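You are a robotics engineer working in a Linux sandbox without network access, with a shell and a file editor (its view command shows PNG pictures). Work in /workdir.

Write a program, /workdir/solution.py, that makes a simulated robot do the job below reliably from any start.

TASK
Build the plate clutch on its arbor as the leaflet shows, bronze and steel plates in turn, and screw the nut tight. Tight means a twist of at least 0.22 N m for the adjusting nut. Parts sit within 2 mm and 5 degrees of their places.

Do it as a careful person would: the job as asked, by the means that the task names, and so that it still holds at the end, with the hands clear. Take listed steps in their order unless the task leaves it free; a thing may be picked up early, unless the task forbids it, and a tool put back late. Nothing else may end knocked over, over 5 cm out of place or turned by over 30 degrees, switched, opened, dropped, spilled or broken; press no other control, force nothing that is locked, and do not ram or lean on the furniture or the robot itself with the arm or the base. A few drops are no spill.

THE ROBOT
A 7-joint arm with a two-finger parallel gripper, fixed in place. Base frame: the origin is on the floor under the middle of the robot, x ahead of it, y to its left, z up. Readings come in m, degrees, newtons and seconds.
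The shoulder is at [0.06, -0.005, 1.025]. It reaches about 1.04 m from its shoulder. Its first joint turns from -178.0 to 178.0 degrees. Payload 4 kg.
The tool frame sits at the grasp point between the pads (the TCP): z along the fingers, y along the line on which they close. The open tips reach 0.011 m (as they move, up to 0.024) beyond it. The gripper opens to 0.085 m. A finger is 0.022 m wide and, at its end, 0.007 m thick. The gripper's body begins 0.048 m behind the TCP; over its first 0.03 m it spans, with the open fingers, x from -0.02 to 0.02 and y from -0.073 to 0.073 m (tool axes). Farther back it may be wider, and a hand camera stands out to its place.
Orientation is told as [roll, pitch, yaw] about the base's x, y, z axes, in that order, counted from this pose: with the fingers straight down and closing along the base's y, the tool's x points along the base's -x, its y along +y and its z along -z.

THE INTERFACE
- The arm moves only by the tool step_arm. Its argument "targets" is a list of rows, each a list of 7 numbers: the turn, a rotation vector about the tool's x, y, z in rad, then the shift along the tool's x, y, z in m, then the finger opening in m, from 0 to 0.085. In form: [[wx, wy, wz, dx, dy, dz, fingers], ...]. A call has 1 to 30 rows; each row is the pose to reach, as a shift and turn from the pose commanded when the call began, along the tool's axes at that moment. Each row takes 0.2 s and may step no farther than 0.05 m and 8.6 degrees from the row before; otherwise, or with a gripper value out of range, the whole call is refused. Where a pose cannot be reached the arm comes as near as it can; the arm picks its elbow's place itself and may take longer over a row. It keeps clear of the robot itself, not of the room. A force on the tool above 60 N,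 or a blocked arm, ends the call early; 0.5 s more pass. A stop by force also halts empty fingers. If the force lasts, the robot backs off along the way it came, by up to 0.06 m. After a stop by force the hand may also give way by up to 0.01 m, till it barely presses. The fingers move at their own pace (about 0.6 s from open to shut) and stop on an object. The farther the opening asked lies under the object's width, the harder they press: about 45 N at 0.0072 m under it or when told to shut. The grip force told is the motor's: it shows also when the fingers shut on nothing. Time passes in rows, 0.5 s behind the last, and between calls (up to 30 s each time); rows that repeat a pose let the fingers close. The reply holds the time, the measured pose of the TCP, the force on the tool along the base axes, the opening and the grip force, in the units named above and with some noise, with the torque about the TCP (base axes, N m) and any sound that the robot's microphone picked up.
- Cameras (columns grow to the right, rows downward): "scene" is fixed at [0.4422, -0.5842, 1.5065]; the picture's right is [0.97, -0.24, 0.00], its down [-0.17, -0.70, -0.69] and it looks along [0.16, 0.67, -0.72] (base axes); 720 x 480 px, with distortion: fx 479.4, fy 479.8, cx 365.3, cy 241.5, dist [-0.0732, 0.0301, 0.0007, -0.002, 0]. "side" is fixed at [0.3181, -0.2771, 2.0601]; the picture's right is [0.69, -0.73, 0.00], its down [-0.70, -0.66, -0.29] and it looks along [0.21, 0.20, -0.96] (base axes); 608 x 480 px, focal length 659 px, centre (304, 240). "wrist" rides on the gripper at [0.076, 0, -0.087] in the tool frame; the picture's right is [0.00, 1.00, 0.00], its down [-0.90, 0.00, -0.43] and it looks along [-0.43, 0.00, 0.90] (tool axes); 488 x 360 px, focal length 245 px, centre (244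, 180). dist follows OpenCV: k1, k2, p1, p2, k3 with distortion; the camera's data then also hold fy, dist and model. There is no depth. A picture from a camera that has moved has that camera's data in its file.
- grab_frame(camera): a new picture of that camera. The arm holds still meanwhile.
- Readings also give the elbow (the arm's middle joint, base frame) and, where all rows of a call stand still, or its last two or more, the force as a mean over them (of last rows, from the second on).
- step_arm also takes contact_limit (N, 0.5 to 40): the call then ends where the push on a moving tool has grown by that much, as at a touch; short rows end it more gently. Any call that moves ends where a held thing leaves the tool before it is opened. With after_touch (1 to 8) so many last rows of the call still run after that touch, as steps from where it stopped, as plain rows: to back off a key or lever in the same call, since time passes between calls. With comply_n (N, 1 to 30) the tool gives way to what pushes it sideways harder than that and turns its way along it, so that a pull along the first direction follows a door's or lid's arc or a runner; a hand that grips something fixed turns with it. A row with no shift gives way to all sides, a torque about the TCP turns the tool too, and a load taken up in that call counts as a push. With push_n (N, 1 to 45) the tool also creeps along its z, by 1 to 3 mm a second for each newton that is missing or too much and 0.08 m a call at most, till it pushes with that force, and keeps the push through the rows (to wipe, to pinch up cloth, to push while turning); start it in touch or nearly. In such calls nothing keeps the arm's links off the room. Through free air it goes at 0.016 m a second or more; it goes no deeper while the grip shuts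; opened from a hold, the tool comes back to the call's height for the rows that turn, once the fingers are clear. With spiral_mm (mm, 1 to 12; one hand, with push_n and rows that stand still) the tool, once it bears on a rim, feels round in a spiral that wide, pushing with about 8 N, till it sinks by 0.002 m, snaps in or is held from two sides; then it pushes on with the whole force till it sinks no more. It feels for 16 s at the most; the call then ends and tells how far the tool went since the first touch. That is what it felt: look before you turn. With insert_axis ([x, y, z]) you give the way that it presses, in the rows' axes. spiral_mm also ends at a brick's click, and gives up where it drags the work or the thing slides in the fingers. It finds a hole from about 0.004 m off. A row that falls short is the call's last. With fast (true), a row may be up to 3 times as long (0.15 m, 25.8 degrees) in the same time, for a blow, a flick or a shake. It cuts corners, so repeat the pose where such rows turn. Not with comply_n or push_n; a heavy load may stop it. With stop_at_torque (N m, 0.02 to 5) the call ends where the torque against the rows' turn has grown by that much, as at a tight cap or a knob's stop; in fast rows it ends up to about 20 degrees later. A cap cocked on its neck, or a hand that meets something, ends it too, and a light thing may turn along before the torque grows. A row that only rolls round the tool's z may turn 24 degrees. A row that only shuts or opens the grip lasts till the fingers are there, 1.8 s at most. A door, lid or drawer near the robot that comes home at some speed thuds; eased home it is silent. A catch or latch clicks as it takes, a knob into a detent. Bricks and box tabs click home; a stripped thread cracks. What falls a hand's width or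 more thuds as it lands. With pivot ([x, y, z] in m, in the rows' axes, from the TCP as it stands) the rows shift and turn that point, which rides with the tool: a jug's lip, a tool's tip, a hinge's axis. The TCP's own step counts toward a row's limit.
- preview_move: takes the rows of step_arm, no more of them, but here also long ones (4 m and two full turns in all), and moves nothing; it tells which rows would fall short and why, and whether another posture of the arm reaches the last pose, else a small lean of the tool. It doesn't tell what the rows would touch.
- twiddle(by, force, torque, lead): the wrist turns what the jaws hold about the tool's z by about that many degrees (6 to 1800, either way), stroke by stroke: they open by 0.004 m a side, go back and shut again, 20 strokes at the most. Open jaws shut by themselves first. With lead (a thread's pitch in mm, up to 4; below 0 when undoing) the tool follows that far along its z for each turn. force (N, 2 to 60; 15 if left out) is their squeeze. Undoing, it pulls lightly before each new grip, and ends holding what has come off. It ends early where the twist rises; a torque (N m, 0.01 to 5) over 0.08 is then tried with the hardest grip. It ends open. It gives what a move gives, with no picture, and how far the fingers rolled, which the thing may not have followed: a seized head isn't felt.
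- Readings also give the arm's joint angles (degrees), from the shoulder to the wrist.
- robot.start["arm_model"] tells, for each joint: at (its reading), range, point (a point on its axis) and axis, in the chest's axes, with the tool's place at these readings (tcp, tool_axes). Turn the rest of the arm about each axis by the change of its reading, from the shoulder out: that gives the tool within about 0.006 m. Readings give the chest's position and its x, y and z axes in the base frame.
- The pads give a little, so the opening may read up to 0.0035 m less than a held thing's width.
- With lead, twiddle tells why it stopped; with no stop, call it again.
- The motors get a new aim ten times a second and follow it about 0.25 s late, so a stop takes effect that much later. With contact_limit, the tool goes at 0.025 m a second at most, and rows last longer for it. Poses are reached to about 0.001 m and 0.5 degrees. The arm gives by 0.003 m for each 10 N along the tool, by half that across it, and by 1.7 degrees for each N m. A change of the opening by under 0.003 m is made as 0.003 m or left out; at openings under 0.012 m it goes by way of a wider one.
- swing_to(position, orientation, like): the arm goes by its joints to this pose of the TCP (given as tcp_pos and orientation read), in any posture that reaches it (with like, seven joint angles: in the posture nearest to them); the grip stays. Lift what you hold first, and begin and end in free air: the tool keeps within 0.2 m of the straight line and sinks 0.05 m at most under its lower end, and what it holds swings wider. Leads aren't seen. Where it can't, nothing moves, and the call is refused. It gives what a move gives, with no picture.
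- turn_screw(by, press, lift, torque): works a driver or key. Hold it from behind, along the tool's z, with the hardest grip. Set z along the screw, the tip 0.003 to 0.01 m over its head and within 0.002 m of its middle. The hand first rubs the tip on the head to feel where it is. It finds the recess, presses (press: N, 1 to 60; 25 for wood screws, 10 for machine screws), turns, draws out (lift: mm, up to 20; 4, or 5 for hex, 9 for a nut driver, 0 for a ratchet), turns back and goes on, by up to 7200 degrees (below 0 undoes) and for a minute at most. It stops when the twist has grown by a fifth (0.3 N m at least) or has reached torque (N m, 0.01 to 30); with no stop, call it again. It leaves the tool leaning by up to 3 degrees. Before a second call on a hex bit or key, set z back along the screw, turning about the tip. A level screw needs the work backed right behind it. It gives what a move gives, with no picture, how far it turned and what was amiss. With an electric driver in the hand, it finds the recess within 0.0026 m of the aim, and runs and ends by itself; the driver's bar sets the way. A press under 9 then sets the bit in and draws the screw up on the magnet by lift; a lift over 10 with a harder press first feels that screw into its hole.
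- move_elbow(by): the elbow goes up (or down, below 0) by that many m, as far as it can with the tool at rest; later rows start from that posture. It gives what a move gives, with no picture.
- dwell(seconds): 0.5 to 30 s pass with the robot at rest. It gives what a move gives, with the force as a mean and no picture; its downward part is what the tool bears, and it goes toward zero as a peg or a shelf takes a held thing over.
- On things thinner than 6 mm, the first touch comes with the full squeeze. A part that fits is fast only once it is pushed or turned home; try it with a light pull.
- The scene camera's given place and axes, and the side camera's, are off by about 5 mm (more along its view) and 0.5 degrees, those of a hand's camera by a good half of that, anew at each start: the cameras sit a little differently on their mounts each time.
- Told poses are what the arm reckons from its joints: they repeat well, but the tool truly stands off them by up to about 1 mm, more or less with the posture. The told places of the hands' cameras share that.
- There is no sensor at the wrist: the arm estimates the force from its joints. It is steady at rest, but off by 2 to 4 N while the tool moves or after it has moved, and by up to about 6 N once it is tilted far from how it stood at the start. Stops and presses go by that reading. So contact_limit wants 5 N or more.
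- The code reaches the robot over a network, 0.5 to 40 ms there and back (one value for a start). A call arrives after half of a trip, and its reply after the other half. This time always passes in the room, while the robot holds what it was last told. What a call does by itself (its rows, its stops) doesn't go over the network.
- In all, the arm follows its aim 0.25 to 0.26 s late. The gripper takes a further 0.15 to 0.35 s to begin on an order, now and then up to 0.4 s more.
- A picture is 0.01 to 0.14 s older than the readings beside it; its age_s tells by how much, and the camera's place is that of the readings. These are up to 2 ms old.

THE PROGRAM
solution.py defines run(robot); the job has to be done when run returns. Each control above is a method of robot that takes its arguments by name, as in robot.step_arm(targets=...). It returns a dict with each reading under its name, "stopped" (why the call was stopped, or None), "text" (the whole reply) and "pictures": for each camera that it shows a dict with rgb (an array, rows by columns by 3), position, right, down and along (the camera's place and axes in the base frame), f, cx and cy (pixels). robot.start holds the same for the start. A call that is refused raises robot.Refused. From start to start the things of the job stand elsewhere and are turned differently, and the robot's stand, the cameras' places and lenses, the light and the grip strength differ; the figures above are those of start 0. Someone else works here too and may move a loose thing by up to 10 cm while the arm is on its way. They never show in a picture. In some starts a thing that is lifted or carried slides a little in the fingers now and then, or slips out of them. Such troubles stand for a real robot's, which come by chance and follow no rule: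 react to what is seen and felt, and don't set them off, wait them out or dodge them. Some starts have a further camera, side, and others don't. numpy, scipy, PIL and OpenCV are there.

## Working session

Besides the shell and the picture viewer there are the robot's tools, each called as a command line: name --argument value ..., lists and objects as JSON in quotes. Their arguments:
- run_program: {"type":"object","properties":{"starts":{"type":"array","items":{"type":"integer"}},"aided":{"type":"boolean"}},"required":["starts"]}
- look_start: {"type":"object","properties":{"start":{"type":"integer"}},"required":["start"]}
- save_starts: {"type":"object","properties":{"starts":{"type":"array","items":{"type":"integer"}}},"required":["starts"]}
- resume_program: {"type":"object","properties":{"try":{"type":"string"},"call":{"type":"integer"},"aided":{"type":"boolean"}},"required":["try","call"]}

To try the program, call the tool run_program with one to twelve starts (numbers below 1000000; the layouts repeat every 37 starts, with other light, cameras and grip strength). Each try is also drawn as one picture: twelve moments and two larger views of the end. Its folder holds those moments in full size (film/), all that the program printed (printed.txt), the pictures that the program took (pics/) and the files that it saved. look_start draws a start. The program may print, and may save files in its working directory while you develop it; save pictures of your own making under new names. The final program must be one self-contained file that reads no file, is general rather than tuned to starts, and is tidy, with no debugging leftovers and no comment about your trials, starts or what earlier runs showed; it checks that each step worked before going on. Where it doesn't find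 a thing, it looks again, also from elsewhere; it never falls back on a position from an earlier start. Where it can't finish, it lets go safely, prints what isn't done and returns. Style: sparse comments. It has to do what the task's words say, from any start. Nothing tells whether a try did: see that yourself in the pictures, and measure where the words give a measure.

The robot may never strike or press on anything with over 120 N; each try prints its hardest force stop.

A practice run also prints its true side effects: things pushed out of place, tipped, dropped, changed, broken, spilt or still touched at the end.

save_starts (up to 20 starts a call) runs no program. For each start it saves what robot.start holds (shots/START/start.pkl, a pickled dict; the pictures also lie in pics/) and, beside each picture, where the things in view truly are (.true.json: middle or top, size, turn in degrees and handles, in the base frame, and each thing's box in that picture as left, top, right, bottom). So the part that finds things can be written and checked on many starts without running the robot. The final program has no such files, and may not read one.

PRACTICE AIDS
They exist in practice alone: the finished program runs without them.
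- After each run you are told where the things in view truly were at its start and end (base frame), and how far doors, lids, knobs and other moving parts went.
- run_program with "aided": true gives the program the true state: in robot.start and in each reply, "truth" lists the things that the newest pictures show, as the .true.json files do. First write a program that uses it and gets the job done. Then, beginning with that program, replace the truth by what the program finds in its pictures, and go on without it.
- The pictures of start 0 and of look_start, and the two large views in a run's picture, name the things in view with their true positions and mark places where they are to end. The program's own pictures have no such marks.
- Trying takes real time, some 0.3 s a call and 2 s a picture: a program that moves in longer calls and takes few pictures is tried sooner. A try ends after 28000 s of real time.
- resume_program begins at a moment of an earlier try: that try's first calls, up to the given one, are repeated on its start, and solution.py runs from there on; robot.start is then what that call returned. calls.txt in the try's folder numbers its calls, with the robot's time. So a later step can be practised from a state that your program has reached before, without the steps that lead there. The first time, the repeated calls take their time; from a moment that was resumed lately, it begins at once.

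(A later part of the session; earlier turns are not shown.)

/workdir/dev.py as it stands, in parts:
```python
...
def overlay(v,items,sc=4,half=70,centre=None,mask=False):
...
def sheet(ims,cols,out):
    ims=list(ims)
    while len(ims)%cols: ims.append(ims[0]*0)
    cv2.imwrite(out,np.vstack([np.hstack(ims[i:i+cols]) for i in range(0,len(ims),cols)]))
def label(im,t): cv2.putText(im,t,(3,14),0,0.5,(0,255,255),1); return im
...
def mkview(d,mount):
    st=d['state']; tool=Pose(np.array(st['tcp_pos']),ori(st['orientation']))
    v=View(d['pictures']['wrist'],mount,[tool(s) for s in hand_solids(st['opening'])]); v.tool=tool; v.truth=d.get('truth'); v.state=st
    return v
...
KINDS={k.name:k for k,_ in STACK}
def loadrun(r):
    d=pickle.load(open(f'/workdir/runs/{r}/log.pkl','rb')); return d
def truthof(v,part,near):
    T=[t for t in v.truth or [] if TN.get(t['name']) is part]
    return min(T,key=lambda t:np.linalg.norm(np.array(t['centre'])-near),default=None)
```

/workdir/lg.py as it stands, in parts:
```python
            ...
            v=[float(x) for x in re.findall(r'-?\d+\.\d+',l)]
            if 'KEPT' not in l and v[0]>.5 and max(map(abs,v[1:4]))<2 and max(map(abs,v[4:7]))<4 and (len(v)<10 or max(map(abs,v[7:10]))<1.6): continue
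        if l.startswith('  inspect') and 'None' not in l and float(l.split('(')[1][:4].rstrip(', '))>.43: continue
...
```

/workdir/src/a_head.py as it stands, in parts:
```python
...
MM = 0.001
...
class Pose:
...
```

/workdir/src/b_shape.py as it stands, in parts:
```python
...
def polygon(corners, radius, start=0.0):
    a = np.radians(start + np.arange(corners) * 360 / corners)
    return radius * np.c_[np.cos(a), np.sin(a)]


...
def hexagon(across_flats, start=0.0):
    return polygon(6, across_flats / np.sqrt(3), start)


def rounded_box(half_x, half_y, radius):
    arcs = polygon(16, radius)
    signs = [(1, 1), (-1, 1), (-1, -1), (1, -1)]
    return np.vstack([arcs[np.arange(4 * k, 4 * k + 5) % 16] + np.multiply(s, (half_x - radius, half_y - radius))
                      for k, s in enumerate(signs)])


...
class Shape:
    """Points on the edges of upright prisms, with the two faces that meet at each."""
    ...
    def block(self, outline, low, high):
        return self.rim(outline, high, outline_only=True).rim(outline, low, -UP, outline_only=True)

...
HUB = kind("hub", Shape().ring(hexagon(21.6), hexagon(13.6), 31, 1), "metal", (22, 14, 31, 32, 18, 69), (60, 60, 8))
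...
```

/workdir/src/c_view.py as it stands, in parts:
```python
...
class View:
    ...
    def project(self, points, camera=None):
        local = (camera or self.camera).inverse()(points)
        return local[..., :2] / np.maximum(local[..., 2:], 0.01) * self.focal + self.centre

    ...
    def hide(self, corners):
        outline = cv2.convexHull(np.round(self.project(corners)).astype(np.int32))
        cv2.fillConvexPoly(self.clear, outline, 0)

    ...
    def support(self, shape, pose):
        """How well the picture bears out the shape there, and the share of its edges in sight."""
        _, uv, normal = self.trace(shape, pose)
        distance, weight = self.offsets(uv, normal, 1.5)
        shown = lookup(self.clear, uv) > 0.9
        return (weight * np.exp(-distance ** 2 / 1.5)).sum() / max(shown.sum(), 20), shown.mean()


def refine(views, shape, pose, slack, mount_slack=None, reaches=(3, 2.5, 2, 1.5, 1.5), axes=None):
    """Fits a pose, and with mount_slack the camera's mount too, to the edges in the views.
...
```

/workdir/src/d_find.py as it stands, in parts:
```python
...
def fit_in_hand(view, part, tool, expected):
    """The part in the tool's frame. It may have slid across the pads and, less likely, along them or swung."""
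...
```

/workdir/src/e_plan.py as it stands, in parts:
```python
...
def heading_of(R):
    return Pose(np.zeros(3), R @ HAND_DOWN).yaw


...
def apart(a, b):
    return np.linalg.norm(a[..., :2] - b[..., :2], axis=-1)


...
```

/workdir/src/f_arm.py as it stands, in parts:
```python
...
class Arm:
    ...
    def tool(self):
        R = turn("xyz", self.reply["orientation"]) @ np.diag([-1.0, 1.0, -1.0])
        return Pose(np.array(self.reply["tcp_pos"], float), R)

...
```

```bash
cd /workdir; sed -i "s/max(map(abs,v\[4:7\]))<4/max(map(abs,v[4:6]))<4/" lg.py; python3 lg.py 021
```

```text
== 021_start1
washer stop: the arm fell short t78 p[725.9, 60.2, 785.1] h-0 l0 F[0.1, 0.1, -0.2] o46.4
washer stop: the arm fell short t79 p[725.0, 60.9, 856.7] h-0 l0 F[0.4, 1.0, -0.6] o46.4
steel  stop: the arm fell short t328 p[725.0, 59.8, 820.8] h-1 l6 F[-0.2, 0.0, 0.4] o53.9
steel  stop: the arm fell short t329 p[724.7, 59.6, 857.4] h-1 l6 F[0.7, -0.6, 0.6] o53.9
adjust stop:  row 1: the arm was blocked 627 p[727.5, 60.0, 860.0] h7 l2 F[-2.0, 0.2, 3.1] o19.6
adjust stop:  row 1: the arm was blocked 638 p[725.2, 60.0, 859.9] h30 l2 F[-1.1, -0.2, 2.9] o19.6
adjust stop:  row 2: the arm was blocked 646 p[729.1, 59.8, 860.6] h7 l4 F[-2.6, 0.2, 3.9] o19.6
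adjust stop:  row 1: the arm was blocked 659 p[727.8, 57.6, 860.2] h12 l2 F[-0.4, -0.7, 2.7] o19.6
adjust stop:  row 1: the arm was blocked (hand on something outside); the t686 p[727.8, 58.7, 860.3] h12 l2 F[-1.1, -1.7, 2.7] o18.7
grip 37.0 twiddle 720.0 880.0 264.0! press 80.5/0.50x2 80.7/0.16x2 80.6/0.25x1 80.7/0.42x2 80.6/0.39x1
== 021_start10
washer MISHAP in pick the fingers met something on the way down t83 p[418.7, -209.7, 766.7] h-24 l0 F[0.2, -1.4, 1.5] o74.5
survey 22 0.7396 [574.4, -139.7, 739.6] -0.0 [('st 12
washer EXAMINE #23 ( (0.61), [409.3, -150.2, 739.6], 'err [-0.7, 0.8, 0.1] yaw -0.2 tilt 0.0/0')
adjust ASIDE [682.4, -139.7, 739.6]
grip 29.8 twiddle 720.0 750.0 603.0 481.0! press 80.6/0.26x4 80.5/0.34x4
== 021_start11
washer stop:  row 5: the held thing left the tool 89 p[540.8, -164.2, 844.4] h58 l0 F[0.5, 2.5, 1.3] o28.0
washer MISHAP in pick it slipped out of the fingers t89 p[540.8, -164.2, 844.4] h58 l0 F[0.5, 2.5, 1.3] o28.0
survey 22 0.7396 [674.9, -91.3, 739.6] 0.2 [('ste' 12
washer EXAMINE #23 ( (0.6), [542.1, -163.3, 739.6], 'err [0.1, -1.3, 0.1] yaw 0.7 tilt 0.0/0')
hub grip #28 score 0.49  moved [-0.1, 0.4, -0.0] [0.0, 0.0, -1.3] err [-0.5, -1.1, 0.0] yaw 0.5 tilt 0.4/0
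hub SPIRAL  row 3: it sank and bears again, or is held from two sides 185 p[674.0, -90.6, 815.8] h-1 l1 F[-0.1, 3.4, 2.2] o22.0
steel  SPIRAL  row 3: it sank and bears again, or is held from two sides 252 p[674.0, -89.7, 804.2] h-1 l1 F[1.5, 1.0, 1.4] o45.6
steel  SPIRAL  row 3: it sank and bears again, or is held from two sides 385 p[674.8, -90.6, 820.5] h-0 l4 F[0.8, -0.6, 2.5] o45.2
grip 34.7 twiddle 720.0 730.0 418.0! press 80.5/0.13x4 80.6/0.26x4 80.6/0.26x4
== 021_start2
drum MISHAP in pick the fingers missed it t118 p[700.7, -86.8, 777.9] h-3 l3 F[-0.9, 0.0, -0.9] o0.0
survey 25 0.7397 [624.7, -40.6, 739.7] -0.2 [('ste 11
drum EXAMINE #26 ( (0.59), [725.2, -38.3, 739.8], 'err [0.3, -3.2, -0.5] yaw 0.6 tilt 11.7/0')
drum stop:  row 4: the held thing left the tool 161 p[723.2, -35.0, 853.5] h-62 l6 F[-0.2, 1.8, 0.1] o0.0
drum MISHAP in pick it slipped out of the fingers t161 p[723.2, -35.0, 853.5] h-62 l6 F[-0.2, 1.8, 0.1] o0.0
survey 34 0.7397 [624.7, -40.6, 739.7] -0.2 [('ste 11
drum EXAMINE #35 ( (0.59), [733.6, -56.3, 739.7], 'err [0.0, -3.3, -0.6] yaw 0.6 tilt 10.9/0')
hub grip #37 score 0.60  moved [-7.0, 0.7, 1.4] [0.1, -7.0, 0.8] err [-2.7, -0.4, -1.4] yaw -0.9 tilt 7.1/11
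hub ASIDE [516.7, -40.6, 739.7]
steel  SPIRAL  row 3: it sank and bears again, or is held from two sides 359 p[625.3, -40.7, 812.1] h0 l0 F[-1.6, 0.2, 2.2] o45.3
steel  grip #57 score 0.77  moved [6.8, 0.4, -0.0] [-0.0, -0.0, -0.6] err [-0.4, -0.8, 0.1] yaw 0.2 tilt 0.1/0
steel  SPIRAL None t434 p[613.6, -44.3, 830.1] h0 l0 F[-0.3, 3.2, 8.9] o45.3
steel  lower False h 70.9 seat 58 t436 p[613.3, -44.2, 830.4] h1 l0 F[-0.7, 1.9, 3.0] o45.3
steel  grip #58 score 0.72  moved [5.0, 0.6, 0.0] [0.0, 0.1, -0.7] err [-0.4, -1.0, -0.1] yaw -1.4 tilt 0.1/0
steel  SPIRAL None t462 p[609.2, -43.9, 830.3] h-2 l1 F[-0.3, -0.7, 8.8] o45.3
steel  lower False h 70.8 seat 58 t464 p[608.8, -43.8, 830.3] h-2 l1 F[0.2, -0.6, 1.9] o45.3
steel  SPIRAL None t490 p[609.6, -46.2, 830.2] h2 l1 F[-1.8, 4.8, 9.3] o45.3
steel  lower False h 71.0 seat 58 t491 p[609.3, -46.1, 830.3] h2 l1 F[-1.0, 2.4, 1.8] o45.3
steel  SPIRAL  row 3: it sank and bears again, or is held from two sides 516 p[615.6, -33.1, 830.8] h-6 l2 F[-0.9, 1.8, 2.4] o45.3
steel  lower False h 71.2 seat 58 t517 p[616.1, -32.9, 830.4] h-6 l2 F[-0.8, 1.9, 2.9] o45.3
steel  ASIDE [516.7, -40.6, 739.7]
steel  SPIRAL None t570 p[623.7, -39.5, 832.6] h-1 l1 F[-5.0, 2.2, 8.4] o45.3
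steel  lower False h 69.8 seat 58 t571 p[624.4, -38.8, 832.8] h-0 l1 F[-1.1, 2.3, 0.2] o45.3
steel  SPIRAL None t596 p[625.7, -41.3, 830.2] h1 l1 F[-4.5, 3.8, 8.8] o45.3
steel  lower False h 67.2 seat 58 t597 p[625.6, -41.4, 830.1] h1 l1 F[-1.1, 2.4, 1.6] o45.3
steel  grip #65 score 0.80  moved [-1.1, 0.1, 1.0] [0.0, -5.4, 0.8] err [-1.2, -0.7, -1.0] yaw -0.5 tilt 5.1/4
steel  SPIRAL  row 3: it sank and bears again, or is held from two sides 614 p[622.2, -40.3, 820.8] h4 l5 F[-1.7, 1.4, 0.9] o45.3
bronze SPIRAL  row 3: it sank and bears again, or is held from two sides 647 p[624.8, -41.4, 819.2] h1 l0 F[0.2, 3.4, 2.3] o57.9
pressu grip #71 score 0.48  moved [0.9, -0.7, 0.1] [0.0, 0.1, -0.8] err [-0.9, 1.2, 1.9] yaw -1.3 tilt 0.4/0
pressu SPIRAL  row 3: it sank and bears again, or is held from two sides 690 p[623.5, -40.7, 833.0] h88 l6 F[-0.3, 2.8, 1.8] o45.6
pressu lower False h 68.6 seat 66 t691 p[623.8, -40.7, 832.7] h88 l6 F[-2.0, 2.6, 7.8] o45.6
pressu grip #72 score 0.61  moved [-0.7, 0.3, 0.8] [-0.0, 5.5, 0.2] err [-0.2, -0.3, 0.6] yaw -1.6 tilt 5.5/3
pressu stop: the arm fell short t703 p[625.2, -38.1, 832.4] h89 l1 F[-2.0, 2.1, 2.2] o54.9
pressu stop: the arm fell short t704 p[624.1, -38.5, 855.2] h89 l1 F[-1.5, 0.5, 0.0] o54.9
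thrust stop:  row 5: the held thing left the tool 750 p[500.9, -143.2, 866.5] h0 l0 F[-1.2, -0.1, 0.6] o22.8
thrust MISHAP in pick it slipped out of the fingers t750 p[500.9, -143.2, 866.5] h0 l0 F[-1.2, -0.1, 0.6] o22.8
survey 84 0.7397 [624.7, -40.6, 739.7] -0.2 [('adj 3
thrust EXAMINE #85 ( (0.82), [510.4, -136.1, 739.7], 'err [-0.6, -0.1, 0.2] yaw 0.0 tilt 0.0/0')
grip 43.3 twiddle 720.0 730.0 419.0! press 80.7/0.33x4 80.4/0.28x4
== 021_start3
washer grip #13 score 0.84  moved [2.6, -0.7, -0.1] [0.0, -0.1, -0.0] err [-0.2, 0.6, -0.2] yaw 0.0 tilt 0.0/1
drum SPIRAL  row 3: it sank and bears again, or is held from two sides 117 p[625.0, -89.8, 787.6] h-0 l1 F[1.6, -0.6, -2.2] o58.0
bronze grip #28 score 0.75  moved [-0.5, -0.4, -0.1] [0.1, -0.2, -0.4] err [-0.8, 0.3, -1.8] yaw 0.6 tilt 0.4/2
steel  grip #31 score 0.85  moved [3.7, -0.6, 0.0] [0.0, 0.0, 0.3] err [-0.1, 0.3, -0.6] yaw -0.3 tilt 0.2/1
bronze grip #40 score 0.64  moved [-4.6, -0.7, -0.1] [0.0, -0.3, 0.6] err [-1.5, 0.7, -2.1] yaw 0.3 tilt 0.5/2
thrust grip #46 score 0.69  moved [0.5, -0.7, -0.0] [0.0, -0.0, 0.0] err [-0.8, 0.6, -1.7] yaw 0.0 tilt 0.4/1
thrust stop:  row 4: the held thing left the tool 432 p[522.9, -462.8, 848.2] h-120 l9 F[0.6, -1.0, 1.1] o19.1
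thrust MISHAP in pick it slipped out of the fingers t432 p[522.9, -462.8, 848.2] h-120 l9 F[0.6, -1.0, 1.1] o19.1
survey 55 0.7392000000000001 [624.4, -89.6, 739.2] 5
thrust EXAMINE #56 ( (0.84), [520.9, -463.1, 739.2], 'err [-0.1, 0.9, -0.3] yaw 0.0 tilt 0.0/0')
thrust MISHAP in pick the fingers missed it t476 p[520.4, -462.8, 766.0] h60 l1 F[0.4, 1.1, -1.0] o0.0
survey 64 0.7392000000000001 [624.4, -89.6, 739.2] 5
thrust EXAMINE #65 ( (0.84), [497.1, -402.3, 739.2], 'err [-0.9, 0.7, -0.3] yaw 0.0 tilt 0.0/0')
grip 44.4 twiddle 720.0 740.0 424.0! press 80.9/0.41x4 80.6/0.20x4
== 021_start5
adjust grip #49 score 0.73  moved [-0.5, -0.7, 0.0] [-0.0, 0.0, 0.0] err [1.6, 0.4, 0.1] yaw 0.0 tilt 0.6/1
grip 30.1 twiddle 720.0 730.0 450.0! press 80.9/0.39x4 80.7/0.00x0 80.7/0.42x4
== 021_start6
washer grip #13 score 0.83  moved [0.7, 0.4, -0.2] [-0.0, -4.9, 0.0] err [-1.2, -1.3, -1.5] yaw 0.0 tilt 4.8/3
drum grip #16 score 0.56  moved [-0.9, 0.6, 0.0] [0.1, 0.0, -0.8] err [-1.5, -1.1, -1.7] yaw -0.3 tilt 0.3/0
drum SPIRAL  row 3: it sank and bears again, or is held from two sides 113 p[723.4, -90.5, 787.8] h-16 l13 F[-0.6, -1.7, -2.0] o58.0
drum stop:  row 4: the held thing left the tool 130 p[549.8, -107.0, 856.1] h-29 l0 F[-0.9, -0.7, -0.5] o0.0
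drum MISHAP in pick it slipped out of the fingers t130 p[549.8, -107.0, 856.1] h-29 l0 F[-0.9, -0.7, -0.5] o0.0
survey 25 0.7387 [724.4, -91.2, 738.7] -0.1 [('ste 11
drum EXAMINE #26 ( (0.58), [551.3, -112.8, 738.0], 'err [-1.1, -3.5, -2.2] yaw -0.7 tilt 8.5/0')
drum MISHAP in pick the fingers missed it t165 p[550.9, -109.3, 775.4] h-89 l0 F[-0.4, -0.8, -1.4] o0.0
survey 34 0.7387 [724.4, -91.2, 738.7] -0.1 [('ste 11
drum EXAMINE #35 ( (0.6), [600.3, -174.2, 736.0], 'err [-0.9, -2.9, -4.1] yaw -0.9 tilt 8.3/0')
hub grip #37 score 0.43  moved [-4.3, 1.0, -0.0] [0.0, 0.1, -0.4] err [-4.6, -2.1, -3.8] yaw -0.7 tilt 0.1/8
hub grip #38 score 0.58  moved [1.6, -0.5, -3.8] [0.0, -9.2, 0.4] err [0.2, -1.3, 0.1] yaw -1.1 tilt 8.8/8
hub ASIDE [616.4, -91.2, 738.7]
hub grip #40 score 0.53  moved [0.3, 0.5, -0.0] [0.0, -0.0, -0.5] err [-1.1, -1.4, -1.6] yaw -0.7 tilt 0.1/0
bronze grip #43 score 0.83  moved [0.1, 0.8, 0.0] [0.0, -0.0, -0.1] err [-1.2, -2.1, -0.9] yaw -0.1 tilt 0.4/0
steel  grip #46 score 0.74  moved [5.9, 0.5, 0.1] [-0.0, 0.1, -6.7] err [0.1, -2.0, 0.2] yaw 0.7 tilt 0.2/0
steel  SPIRAL  row 3: it sank and bears again, or is held from two sides 323 p[719.4, -90.5, 803.5] h-7 l1 F[-0.2, -3.5, 2.1] o45.2
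bronze grip #49 score 0.78  moved [-0.6, 0.7, -0.0] [-0.1, -0.0, 0.5] err [-1.7, -1.9, -1.6] yaw -0.7 tilt 0.4/1
bronze SPIRAL  row 3: it sank and bears again, or is held from two sides 360 p[724.8, -92.4, 800.3] h0 l2 F[0.3, -1.9, 1.0] o58.0
steel  grip #52 score 0.78  moved [-0.1, 0.6, -0.0] [-0.1, -0.0, -0.2] err [-0.7, -2.0, -1.9] yaw 0.1 tilt 0.2/1
steel  SPIRAL  row 3: it sank and bears again, or is held from two sides 398 p[721.0, -90.9, 812.2] h-1 l6 F[-0.8, -0.2, 1.1] o45.2
bronze grip #55 score 0.70  moved [0.3, 0.7, 0.0] [0.0, 0.0, -0.3] err [-0.7, -1.3, -1.9] yaw 0.1 tilt 0.2/1
steel  grip #58 score 0.75  moved [-1.5, 0.9, -0.0] [0.0, 0.0, 1.1] err [-0.9, -1.8, -1.1] yaw -1.4 tilt 0.1/1
pressu grip #64 score 0.63  moved [-0.3, 0.9, -0.0] [0.0, 0.0, 1.2] err [0.2, -1.6, -0.8] yaw 0.4 tilt 0.9/0
pressu ASIDE [616.4, -91.2, 738.7]
pressu grip #66 score 0.65  moved [-0.8, 0.5, 0.0] [-0.0, 0.1, -0.3] err [-1.3, -1.9, -1.4] yaw -0.5 tilt 0.2/0
thrust grip #69 score 0.58  moved [-0.8, 1.0, 0.0] [0.0, 0.0, -0.0] err [-0.9, -1.6, -1.3] yaw 0.0 tilt 0.2/1
adjust grip #72 score 0.74  moved [-0.1, 0.7, -0.0] [-0.0, -0.0, 0.0] err [-0.6, -2.1, -1.3] yaw 0.0 tilt 0.3/0
adjust stop:  row 2: the arm was blocked 831 p[727.8, -92.6, 859.3] h1 l4 F[-0.6, -1.2, 3.5] o19.2
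adjust stop:  row 2: the arm was blocked 846 p[728.0, -92.7, 859.5] h1 l3 F[-1.1, -1.2, 2.1] o19.2
adjust stop:  row 2: the arm was blocked 860 p[727.3, -92.0, 859.2] h6 l3 F[-0.6, -2.3, 3.3] o19.2
adjust stop:  row 1: the arm was blocked 871 p[723.8, -90.3, 859.4] h30 l2 F[-1.3, -0.8, 4.5] o19.2
adjust stop:  row 2: the arm was blocked 891 p[726.9, -92.4, 859.3] h6 l3 F[-1.0, -1.4, 4.1] o19.2
adjust stop:  row 1: the arm was blocked 904 p[726.4, -94.1, 859.3] h13 l2 F[-0.8, -1.1, 3.8] o18.8
adjust stop:  row 1: the arm was blocked 917 p[727.5, -94.1, 859.3] h12 l2 F[0.0, -0.8, 3.3] o19.2
adjust stop:  row 2: the arm was blocked 931 p[727.4, -94.2, 859.3] h6 l3 F[-0.6, -1.7, 2.7] o19.2
grip 28.5 twiddle 720.0 720.0 540.0 181.0! press 80.6/0.45x3 80.9/0.12x3 80.8/0.09x2 80.7/0.00x0 80.6/0.29x2 80.7/0.33x1 80.7/0.34x1 80.6/0.24x2
== 021_start7
hub grip #19 score 0.58  moved [-6.6, 0.7, -4.8] [-0.0, -15.3, -0.0] err [-4.2, -1.2, -1.8] yaw -0.0 tilt 15.4/0
hub stop: the arm fell short t130 p[509.4, 49.8, 875.8] h-0 l46 F[-3.8, 2.0, 0.2] o22.0
hub MISHAP in set_aside the arm fell short t130 p[509.4, 49.8, 875.8] h-0 l46 F[-3.8, 2.0, 0.2] o22.0
survey 26 0.7394000000000001 [625.4, 59.0, 739.4]  10
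survey 32 0.7394000000000001 [625.4, 59.0, 739.4]  10
survey 38 0.7394000000000001 [625.4, 59.0, 739.4]  10
grip 22.2 twiddle press
== 021_start8
washer stop: the arm fell short t74 p[725.2, -140.4, 785.3] h-0 l0 F[0.6, -0.5, 0.0] o46.7
washer stop: the arm fell short t75 p[725.3, -140.7, 856.8] h-0 l0 F[0.9, 0.8, -1.3] o46.7
steel  stop: the arm fell short t199 p[725.2, -140.2, 804.1] h1 l0 F[1.6, -0.1, -0.7] o54.4
steel  stop: the arm fell short t203 p[678.7, 149.9, 857.7] h1 l0 F[1.5, 0.3, 0.0] o85.1
steel  MISHAP in pick the arm fell short t203 p[678.7, 149.9, 857.7] h1 l0 F[1.5, 0.3, 0.0] o85.1
survey 33 0.7399000000000001 [724.9, -141.2, 739.9 8
steel  EXAMINE #34 ( (0.7), [679.9, 149.6, 758.9], 'err [-0.1, -0.4, -0.1] yaw 0.4 tilt 0.0/0')
adjust stop:  row 1: the arm was blocked 670 p[726.1, -143.6, 860.1] h12 l2 F[-1.7, -0.9, 3.4] o19.5
adjust stop:  row 2: the arm was blocked 685 p[727.6, -143.2, 860.4] h-0 l3 F[-1.5, 0.5, 3.1] o19.2
grip 21.3 twiddle 720.0 720.0 418.0?418.0 it turns too hard, or the strokes slip, at about 0.30  press 80.7/0.42x4 80.7/0.34x1 80.6/0.01x3
== 021_start9
bronze EXAMINE #25 ( (0.38), [674.6, -40.1, 777.4], 'err [-0.3, -0.0, -0.6] yaw -0.3 tilt 1.3/0')
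bronze inspect #25 (0.38, [-0.4, 0.3, -0.3], -0.3, 'err [-0.3, -0.0, -0.6] yaw -0.3 tilt 1.3/0')
bronze inspect #31 (0.37, [0.2, -0.0, 0.0], 0.1, 'err [0.2, 0.7, -0.3] yaw 0.1 tilt 0.0/0')
steel  grip #33 score 0.77  moved [5.5, -0.5, 0.1] [0.0, 0.2, -0.8] err [0.1, 0.4, -0.4] yaw -0.3 tilt 0.3/1
pressu grip #45 score 0.73  moved [-5.7, -0.6, 2.8] [-0.0, 1.9, 0.6] err [-0.7, -0.1, -0.9] yaw 0.5 tilt 2.1/2
grip 35.8 twiddle 720.0 720.0 450.0! press 80.6/0.50x1 80.6/0.09x4 80.8/0.30x4 80.5/0.40x4
```

```bash
cd /workdir; grep -h -i "short" runs/00*/printed.txt runs/01*/printed.txt | cut -c1-300 | sort | uniq | head -5; sed -n '/^steel/,$p' runs/021_start2/log.txt | grep -E "inspect|^[a-z]" | grep -v survey | cut -c1-130 | head -24; cat > t12.py <<'E'
exec(open('dev.py').read())
d=loadrun('021_start7'); ims=[]
for i in range(20,38):
    v=mkview(d['pics'][i],d['mount']); c=np.array([.518,.03,.751]); uv=v.project(c)
    if 30<uv[0]<458 and 30<uv[1]<330 and v.clear[int(uv[1]),int(uv[0])]: ims.append(label(overlay(v,[],4,36,centre=c),str(i)))
print([t for t in v.truth if 'hub' in t['name']])
for r,i in [('021_start7',19),('021_start6',37),('021_start6',25),('021_start6',26),('021_start2',25),('021_start2',26)]:
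    d=loadrun(r); v=mkview(d['pics'][i],d['mount']); t=truthof(v,HUB,v.tool.p); ims.append(label(overlay(v,[],4,36,centre=np.array(t['centre'])),r[4:]+' '+str(i)))
sheet(ims[:6]+ims[-6:],6,'v/a.png')
E
python3 t12.py
```

```text
out of reach, approached as far as the arm can: row 2 (row 2: joint 4 at its end (1 is at the shoulder); short by 0.002 m and 3.0 degrees)
out of reach, approached as far as the arm can: row 3 (row 3: joint 4 at its end (1 is at the shoulder); short by 0.032 m and 0.0 degrees)
out of reach, approached as far as the arm can: row 8 (row 8: joint 4 at its end (1 is at the shoulder); short by 0.013 m and 2.0 degrees)
steel plate #44 score 0.90 grip 42.2 t293 p[579.1, -240.2, 859.6] h16 l0 F[-1.8, -0.1, -1.2] o45.6
  inspect #46 (0.55, [-0.1, -0.5, 0.0], -0.2, 'err [-0.5, -1.1, -0.3] yaw -0.2 tilt 0.0/0')
bronze plate #47 score 0.83 grip 43.3 t321 p[578.9, 249.9, 856.4] h-0 l1 F[-1.6, 1.9, -1.1] o57.9
  inspect #49 (0.58, [0.6, 0.0, 0.0], -0.6, 'err [-0.7, -0.6, -0.3] yaw -0.6 tilt 0.0/0')
steel plate #50 score 0.92 grip 43.1 t346 p[578.9, -325.7, 859.7] h-9 l0 F[-0.8, -0.4, -0.3] o45.3
  inspect #52 (0.6, [0.0, -0.3, 0.0], -0.6, 'err [-0.3, -1.0, -0.3] yaw -0.6 tilt 0.0/0')
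bronze plate #53 score 0.84 grip 42.9 t377 p[671.8, 158.0, 856.9] h-24 l0 F[-0.7, 0.9, -1.5] o57.9
  inspect #55 (0.67, [0.5, 0.0, 0.0], -0.6, 'err [-0.9, -0.6, -0.3] yaw -0.6 tilt 0.0/0')
steel plate #56 score 0.87 grip 42.7 t406 p[669.1, -240.0, 859.6] h25 l0 F[0.2, 1.2, 0.4] o45.3
steel plate #62 score 0.93 grip 42.9 t544 p[516.8, -41.1, 863.4] h1 l0 F[-0.2, 2.6, 0.0] o45.3
  inspect #66 (0.77, [-0.4, 0.4, 0.0], 3.4, 'err [-0.7, -0.3, -0.3] yaw -0.6 tilt 0.0/0')
bronze plate #67 score 0.72 grip 43.1 t632 p[671.9, 250.1, 857.2] h44 l0 F[1.4, 1.2, -0.5] o57.9
  inspect #69 (0.79, [-0.4, -1.0, 0.0], 0.9, 'err [-0.8, -0.7, -0.3] yaw -0.1 tilt 0.0/0')
pressure plate #70 score 0.72 grip 42.9 t669 p[555.5, -377.3, 863.7] h-79 l6 F[-0.5, 0.7, 0.0] o45.6
  inspect #73 (0.68, [-0.4, 0.1, 0.0], -1.3, 'err [-0.8, -0.5, 0.2] yaw -1.3 tilt 0.0/0')
thrust collar #74 score 0.78 grip 42.6 t724 p[669.4, -325.7, 862.4] h0 l0 F[-0.1, 2.3, 0.3] o37.5
  inspect #76 (0.65, [0.4, -0.1, 0.0], -0.2, 'err [-1.0, -0.8, -0.3] yaw 0.0 tilt 0.0/0')
adjusting nut #86 score 0.83 grip 43.3 t783 p[510.1, -135.9, 866.5] h0 l0 F[-1.7, 1.2, 0.4] o33.9
  inspect #88 (0.74, [0.1, -0.1, 0.0], -0.2, 'err [-0.2, -0.8, 0.2] yaw 0.0 tilt 0.0/0')
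[{'name': 'clutch hub', 'centre': [0.518, 0.03, 0.751], 'size': [0.022, 0.025, 0.032], 'yaw': 65.0, 'tilt': 90, 'foot_top_z': [0.74, 0.762]}]
```

View /workdir/v/a.png

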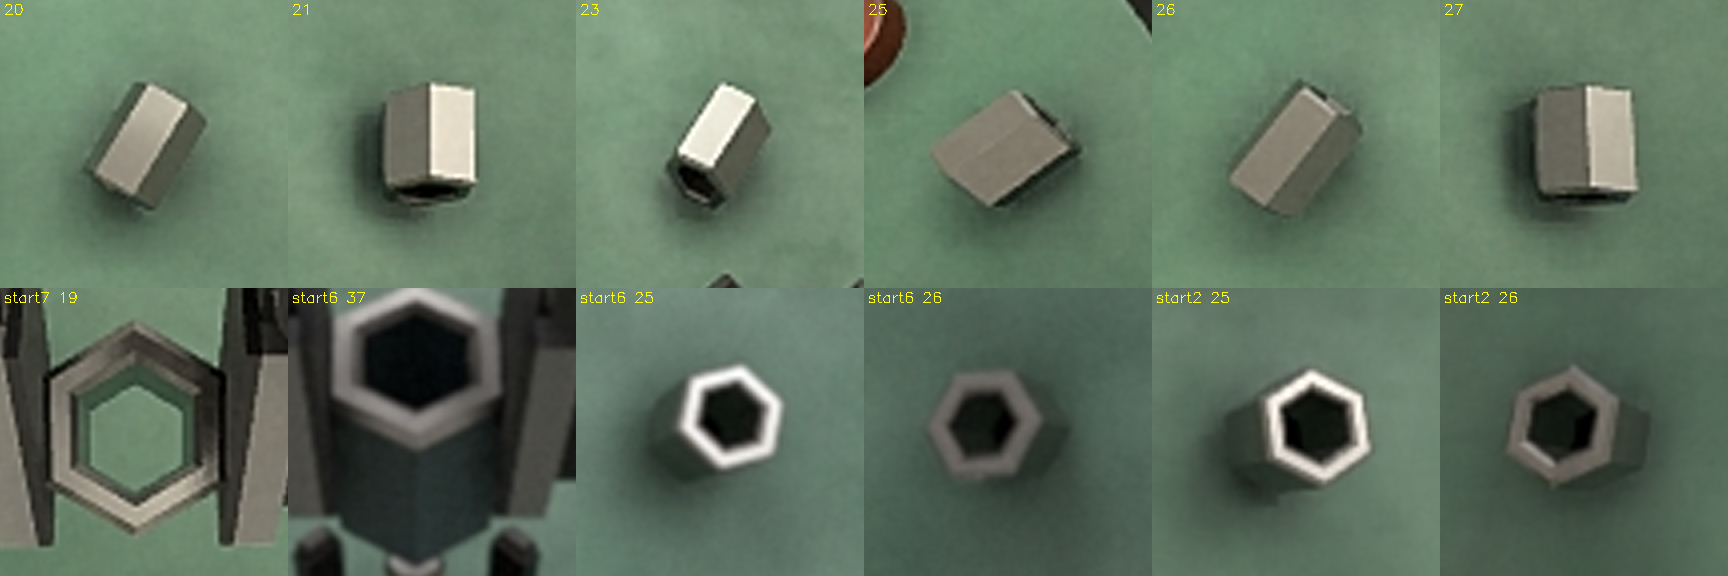

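```bash
cd /workdir; cat > t13.py <<'E'
exec(open('dev.py').read())
FOOT=Shape().block(rounded_box(41.2, 51.5, 5.5), 4, 7.6)
for corner in [(34, 44), (-34, 44), (-34, -44), (34, -44)]: FOOT.block(hexagon(9.2, 30) + corner, 7.6, 12)
allr=[]
for r in sorted(sum((glob.glob(f'runs/{a}_start*') for a in sys.argv[1:]),[])):
    d=loadrun(r[5:]); A=Pose(*d['arbor']); TA=np.r_[np.round(A.p[:2]/.005)*.005,.74]; rows=[]
    for i,p in enumerate(d['pics']):
        if 'hold' not in p or not p['truth']: continue
        v=mkview(p,d['mount']); name,hp,hR=p['hold']; part=KINDS[name]; e=Pose(hp,hR); c=(0,0,part.height/2)
        f=fit_in_hand(v,part,v.tool,e); t=truthof(v,part,v.tool.p); P=v.tool@f.pose
        if t is None or apart(P.p,A.p)>.015: continue
        v.hide(P(np.vstack([np.c_[polygon(16,part.width/2+.002),np.full(16,z)] for z in (0,part.height)])))
        v.hide(A(np.vstack([np.c_[polygon(16,.031),np.full(16,z)] for z in (.022,.072)])))
        B=refine([v],FOOT,A,[MM,MM,0,0,0,0.003],reaches=(2.5,2,1.5,1.5))
        er=(P(c)-t['centre'])*1000; rows.append(np.r_[er[:2]-(A.p-TA)[:2]*1000,er[:2]-(B.p-TA)[:2]*1000,(B.p-A.p)[:2]*1000,er[2]-(A.p[2]-.74)*1000,abs(heading_of(v.tool.R))>45,v.support(FOOT,B)[0],v.tool.tilt])
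    R=np.array(rows); R=R[np.abs(R[:,:2]).max(1)<2.5]; allr.append(R); print(r[5:],len(R),'abs',R[:,:2].mean(0),'rel',R[:,2:4].mean(0),'B-A',R[:,4:6].mean(0),'sd',R[:,4:6].std(0),'z %.2f'%R[:,6].mean(),'sup %.2f'%R[:,8].min())
R=np.vstack(allr)
for nm,m in (('h0',(R[:,7]==0)&(R[:,9]<4)),('lean',(R[:,7]==0)&(R[:,9]>=4)),('h90',R[:,7]==1)): print(nm,m.sum(),'abs',R[m,:2].mean(0),R[m,:2].std(0),'rel',R[m,2:4].mean(0),R[m,2:4].std(0))
E
python3 t13.py 020 021
```

```text
020_start0 16 abs [-0.41  0.04] rel [-0.46  0.29] B-A [ 0.06 -0.25] sd [0.22 0.19] z -0.11 sup 0.64
020_start12 13 abs [-0.29  0.42] rel [-0.67  0.64] B-A [ 0.38 -0.22] sd [0.23 0.21] z -0.20 sup 0.64
020_start4 16 abs [-0.36  0.08] rel [-0.43  0.35] B-A [ 0.07 -0.28] sd [0.21 0.22] z -0.33 sup 0.68
021_start1 13 abs [-0.41  0.29] rel [-0.5   0.36] B-A [ 0.09 -0.08] sd [0.34 0.24] z -0.25 sup 0.62
021_start10 13 abs [-0.31  0.1 ] rel [-0.43  0.13] B-A [ 0.12 -0.03] sd [0.16 0.31] z -0.08 sup 0.63
021_start11 13 abs [-0.43  0.66] rel [-0.35  0.51] B-A [-0.08  0.15] sd [0.34 0.61] z -0.18 sup 0.61
021_start2 20 abs [-0.3   0.06] rel [-0.33  0.25] B-A [ 0.03 -0.19] sd [0.22 0.47] z 0.10 sup 0.65
021_start3 13 abs [-0.15  0.23] rel [-0.28  0.4 ] B-A [ 0.13 -0.17] sd [0.36 0.3 ] z -0.23 sup 0.69
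021_start5 13 abs [-0.34  0.01] rel [-0.5   0.48] B-A [ 0.16 -0.46] sd [0.23 0.14] z -0.23 sup 0.68
021_start6 13 abs [-0.3  -0.52] rel [-0.44  0.1 ] B-A [ 0.14 -0.61] sd [0.28 0.83] z -0.04 sup 0.63
021_start7 2 abs [-0.36 -0.25] rel [-0.26  0.02] B-A [-0.1  -0.27] sd [0.27 0.07] z 0.10 sup 0.78
021_start8 13 abs [-0.42  0.28] rel [-0.64  0.36] B-A [ 0.22 -0.08] sd [0.31 0.33] z -0.32 sup 0.61
021_start9 13 abs [0.21 0.95] rel [0.12 0.65] B-A [0.09 0.3 ] sd [0.42 0.56] z -0.19 sup 0.62
h0 138 abs [-0.31  0.16] [0.41 0.45] rel [-0.39  0.33] [0.5  0.51]
lean 23 abs [-0.19  0.24] [0.34 0.56] rel [-0.36  0.48] [0.46 0.71]
h90 10 abs [-0.4   0.66] [0.31 0.48] rel [-0.7   0.55] [0.35 0.35]
```

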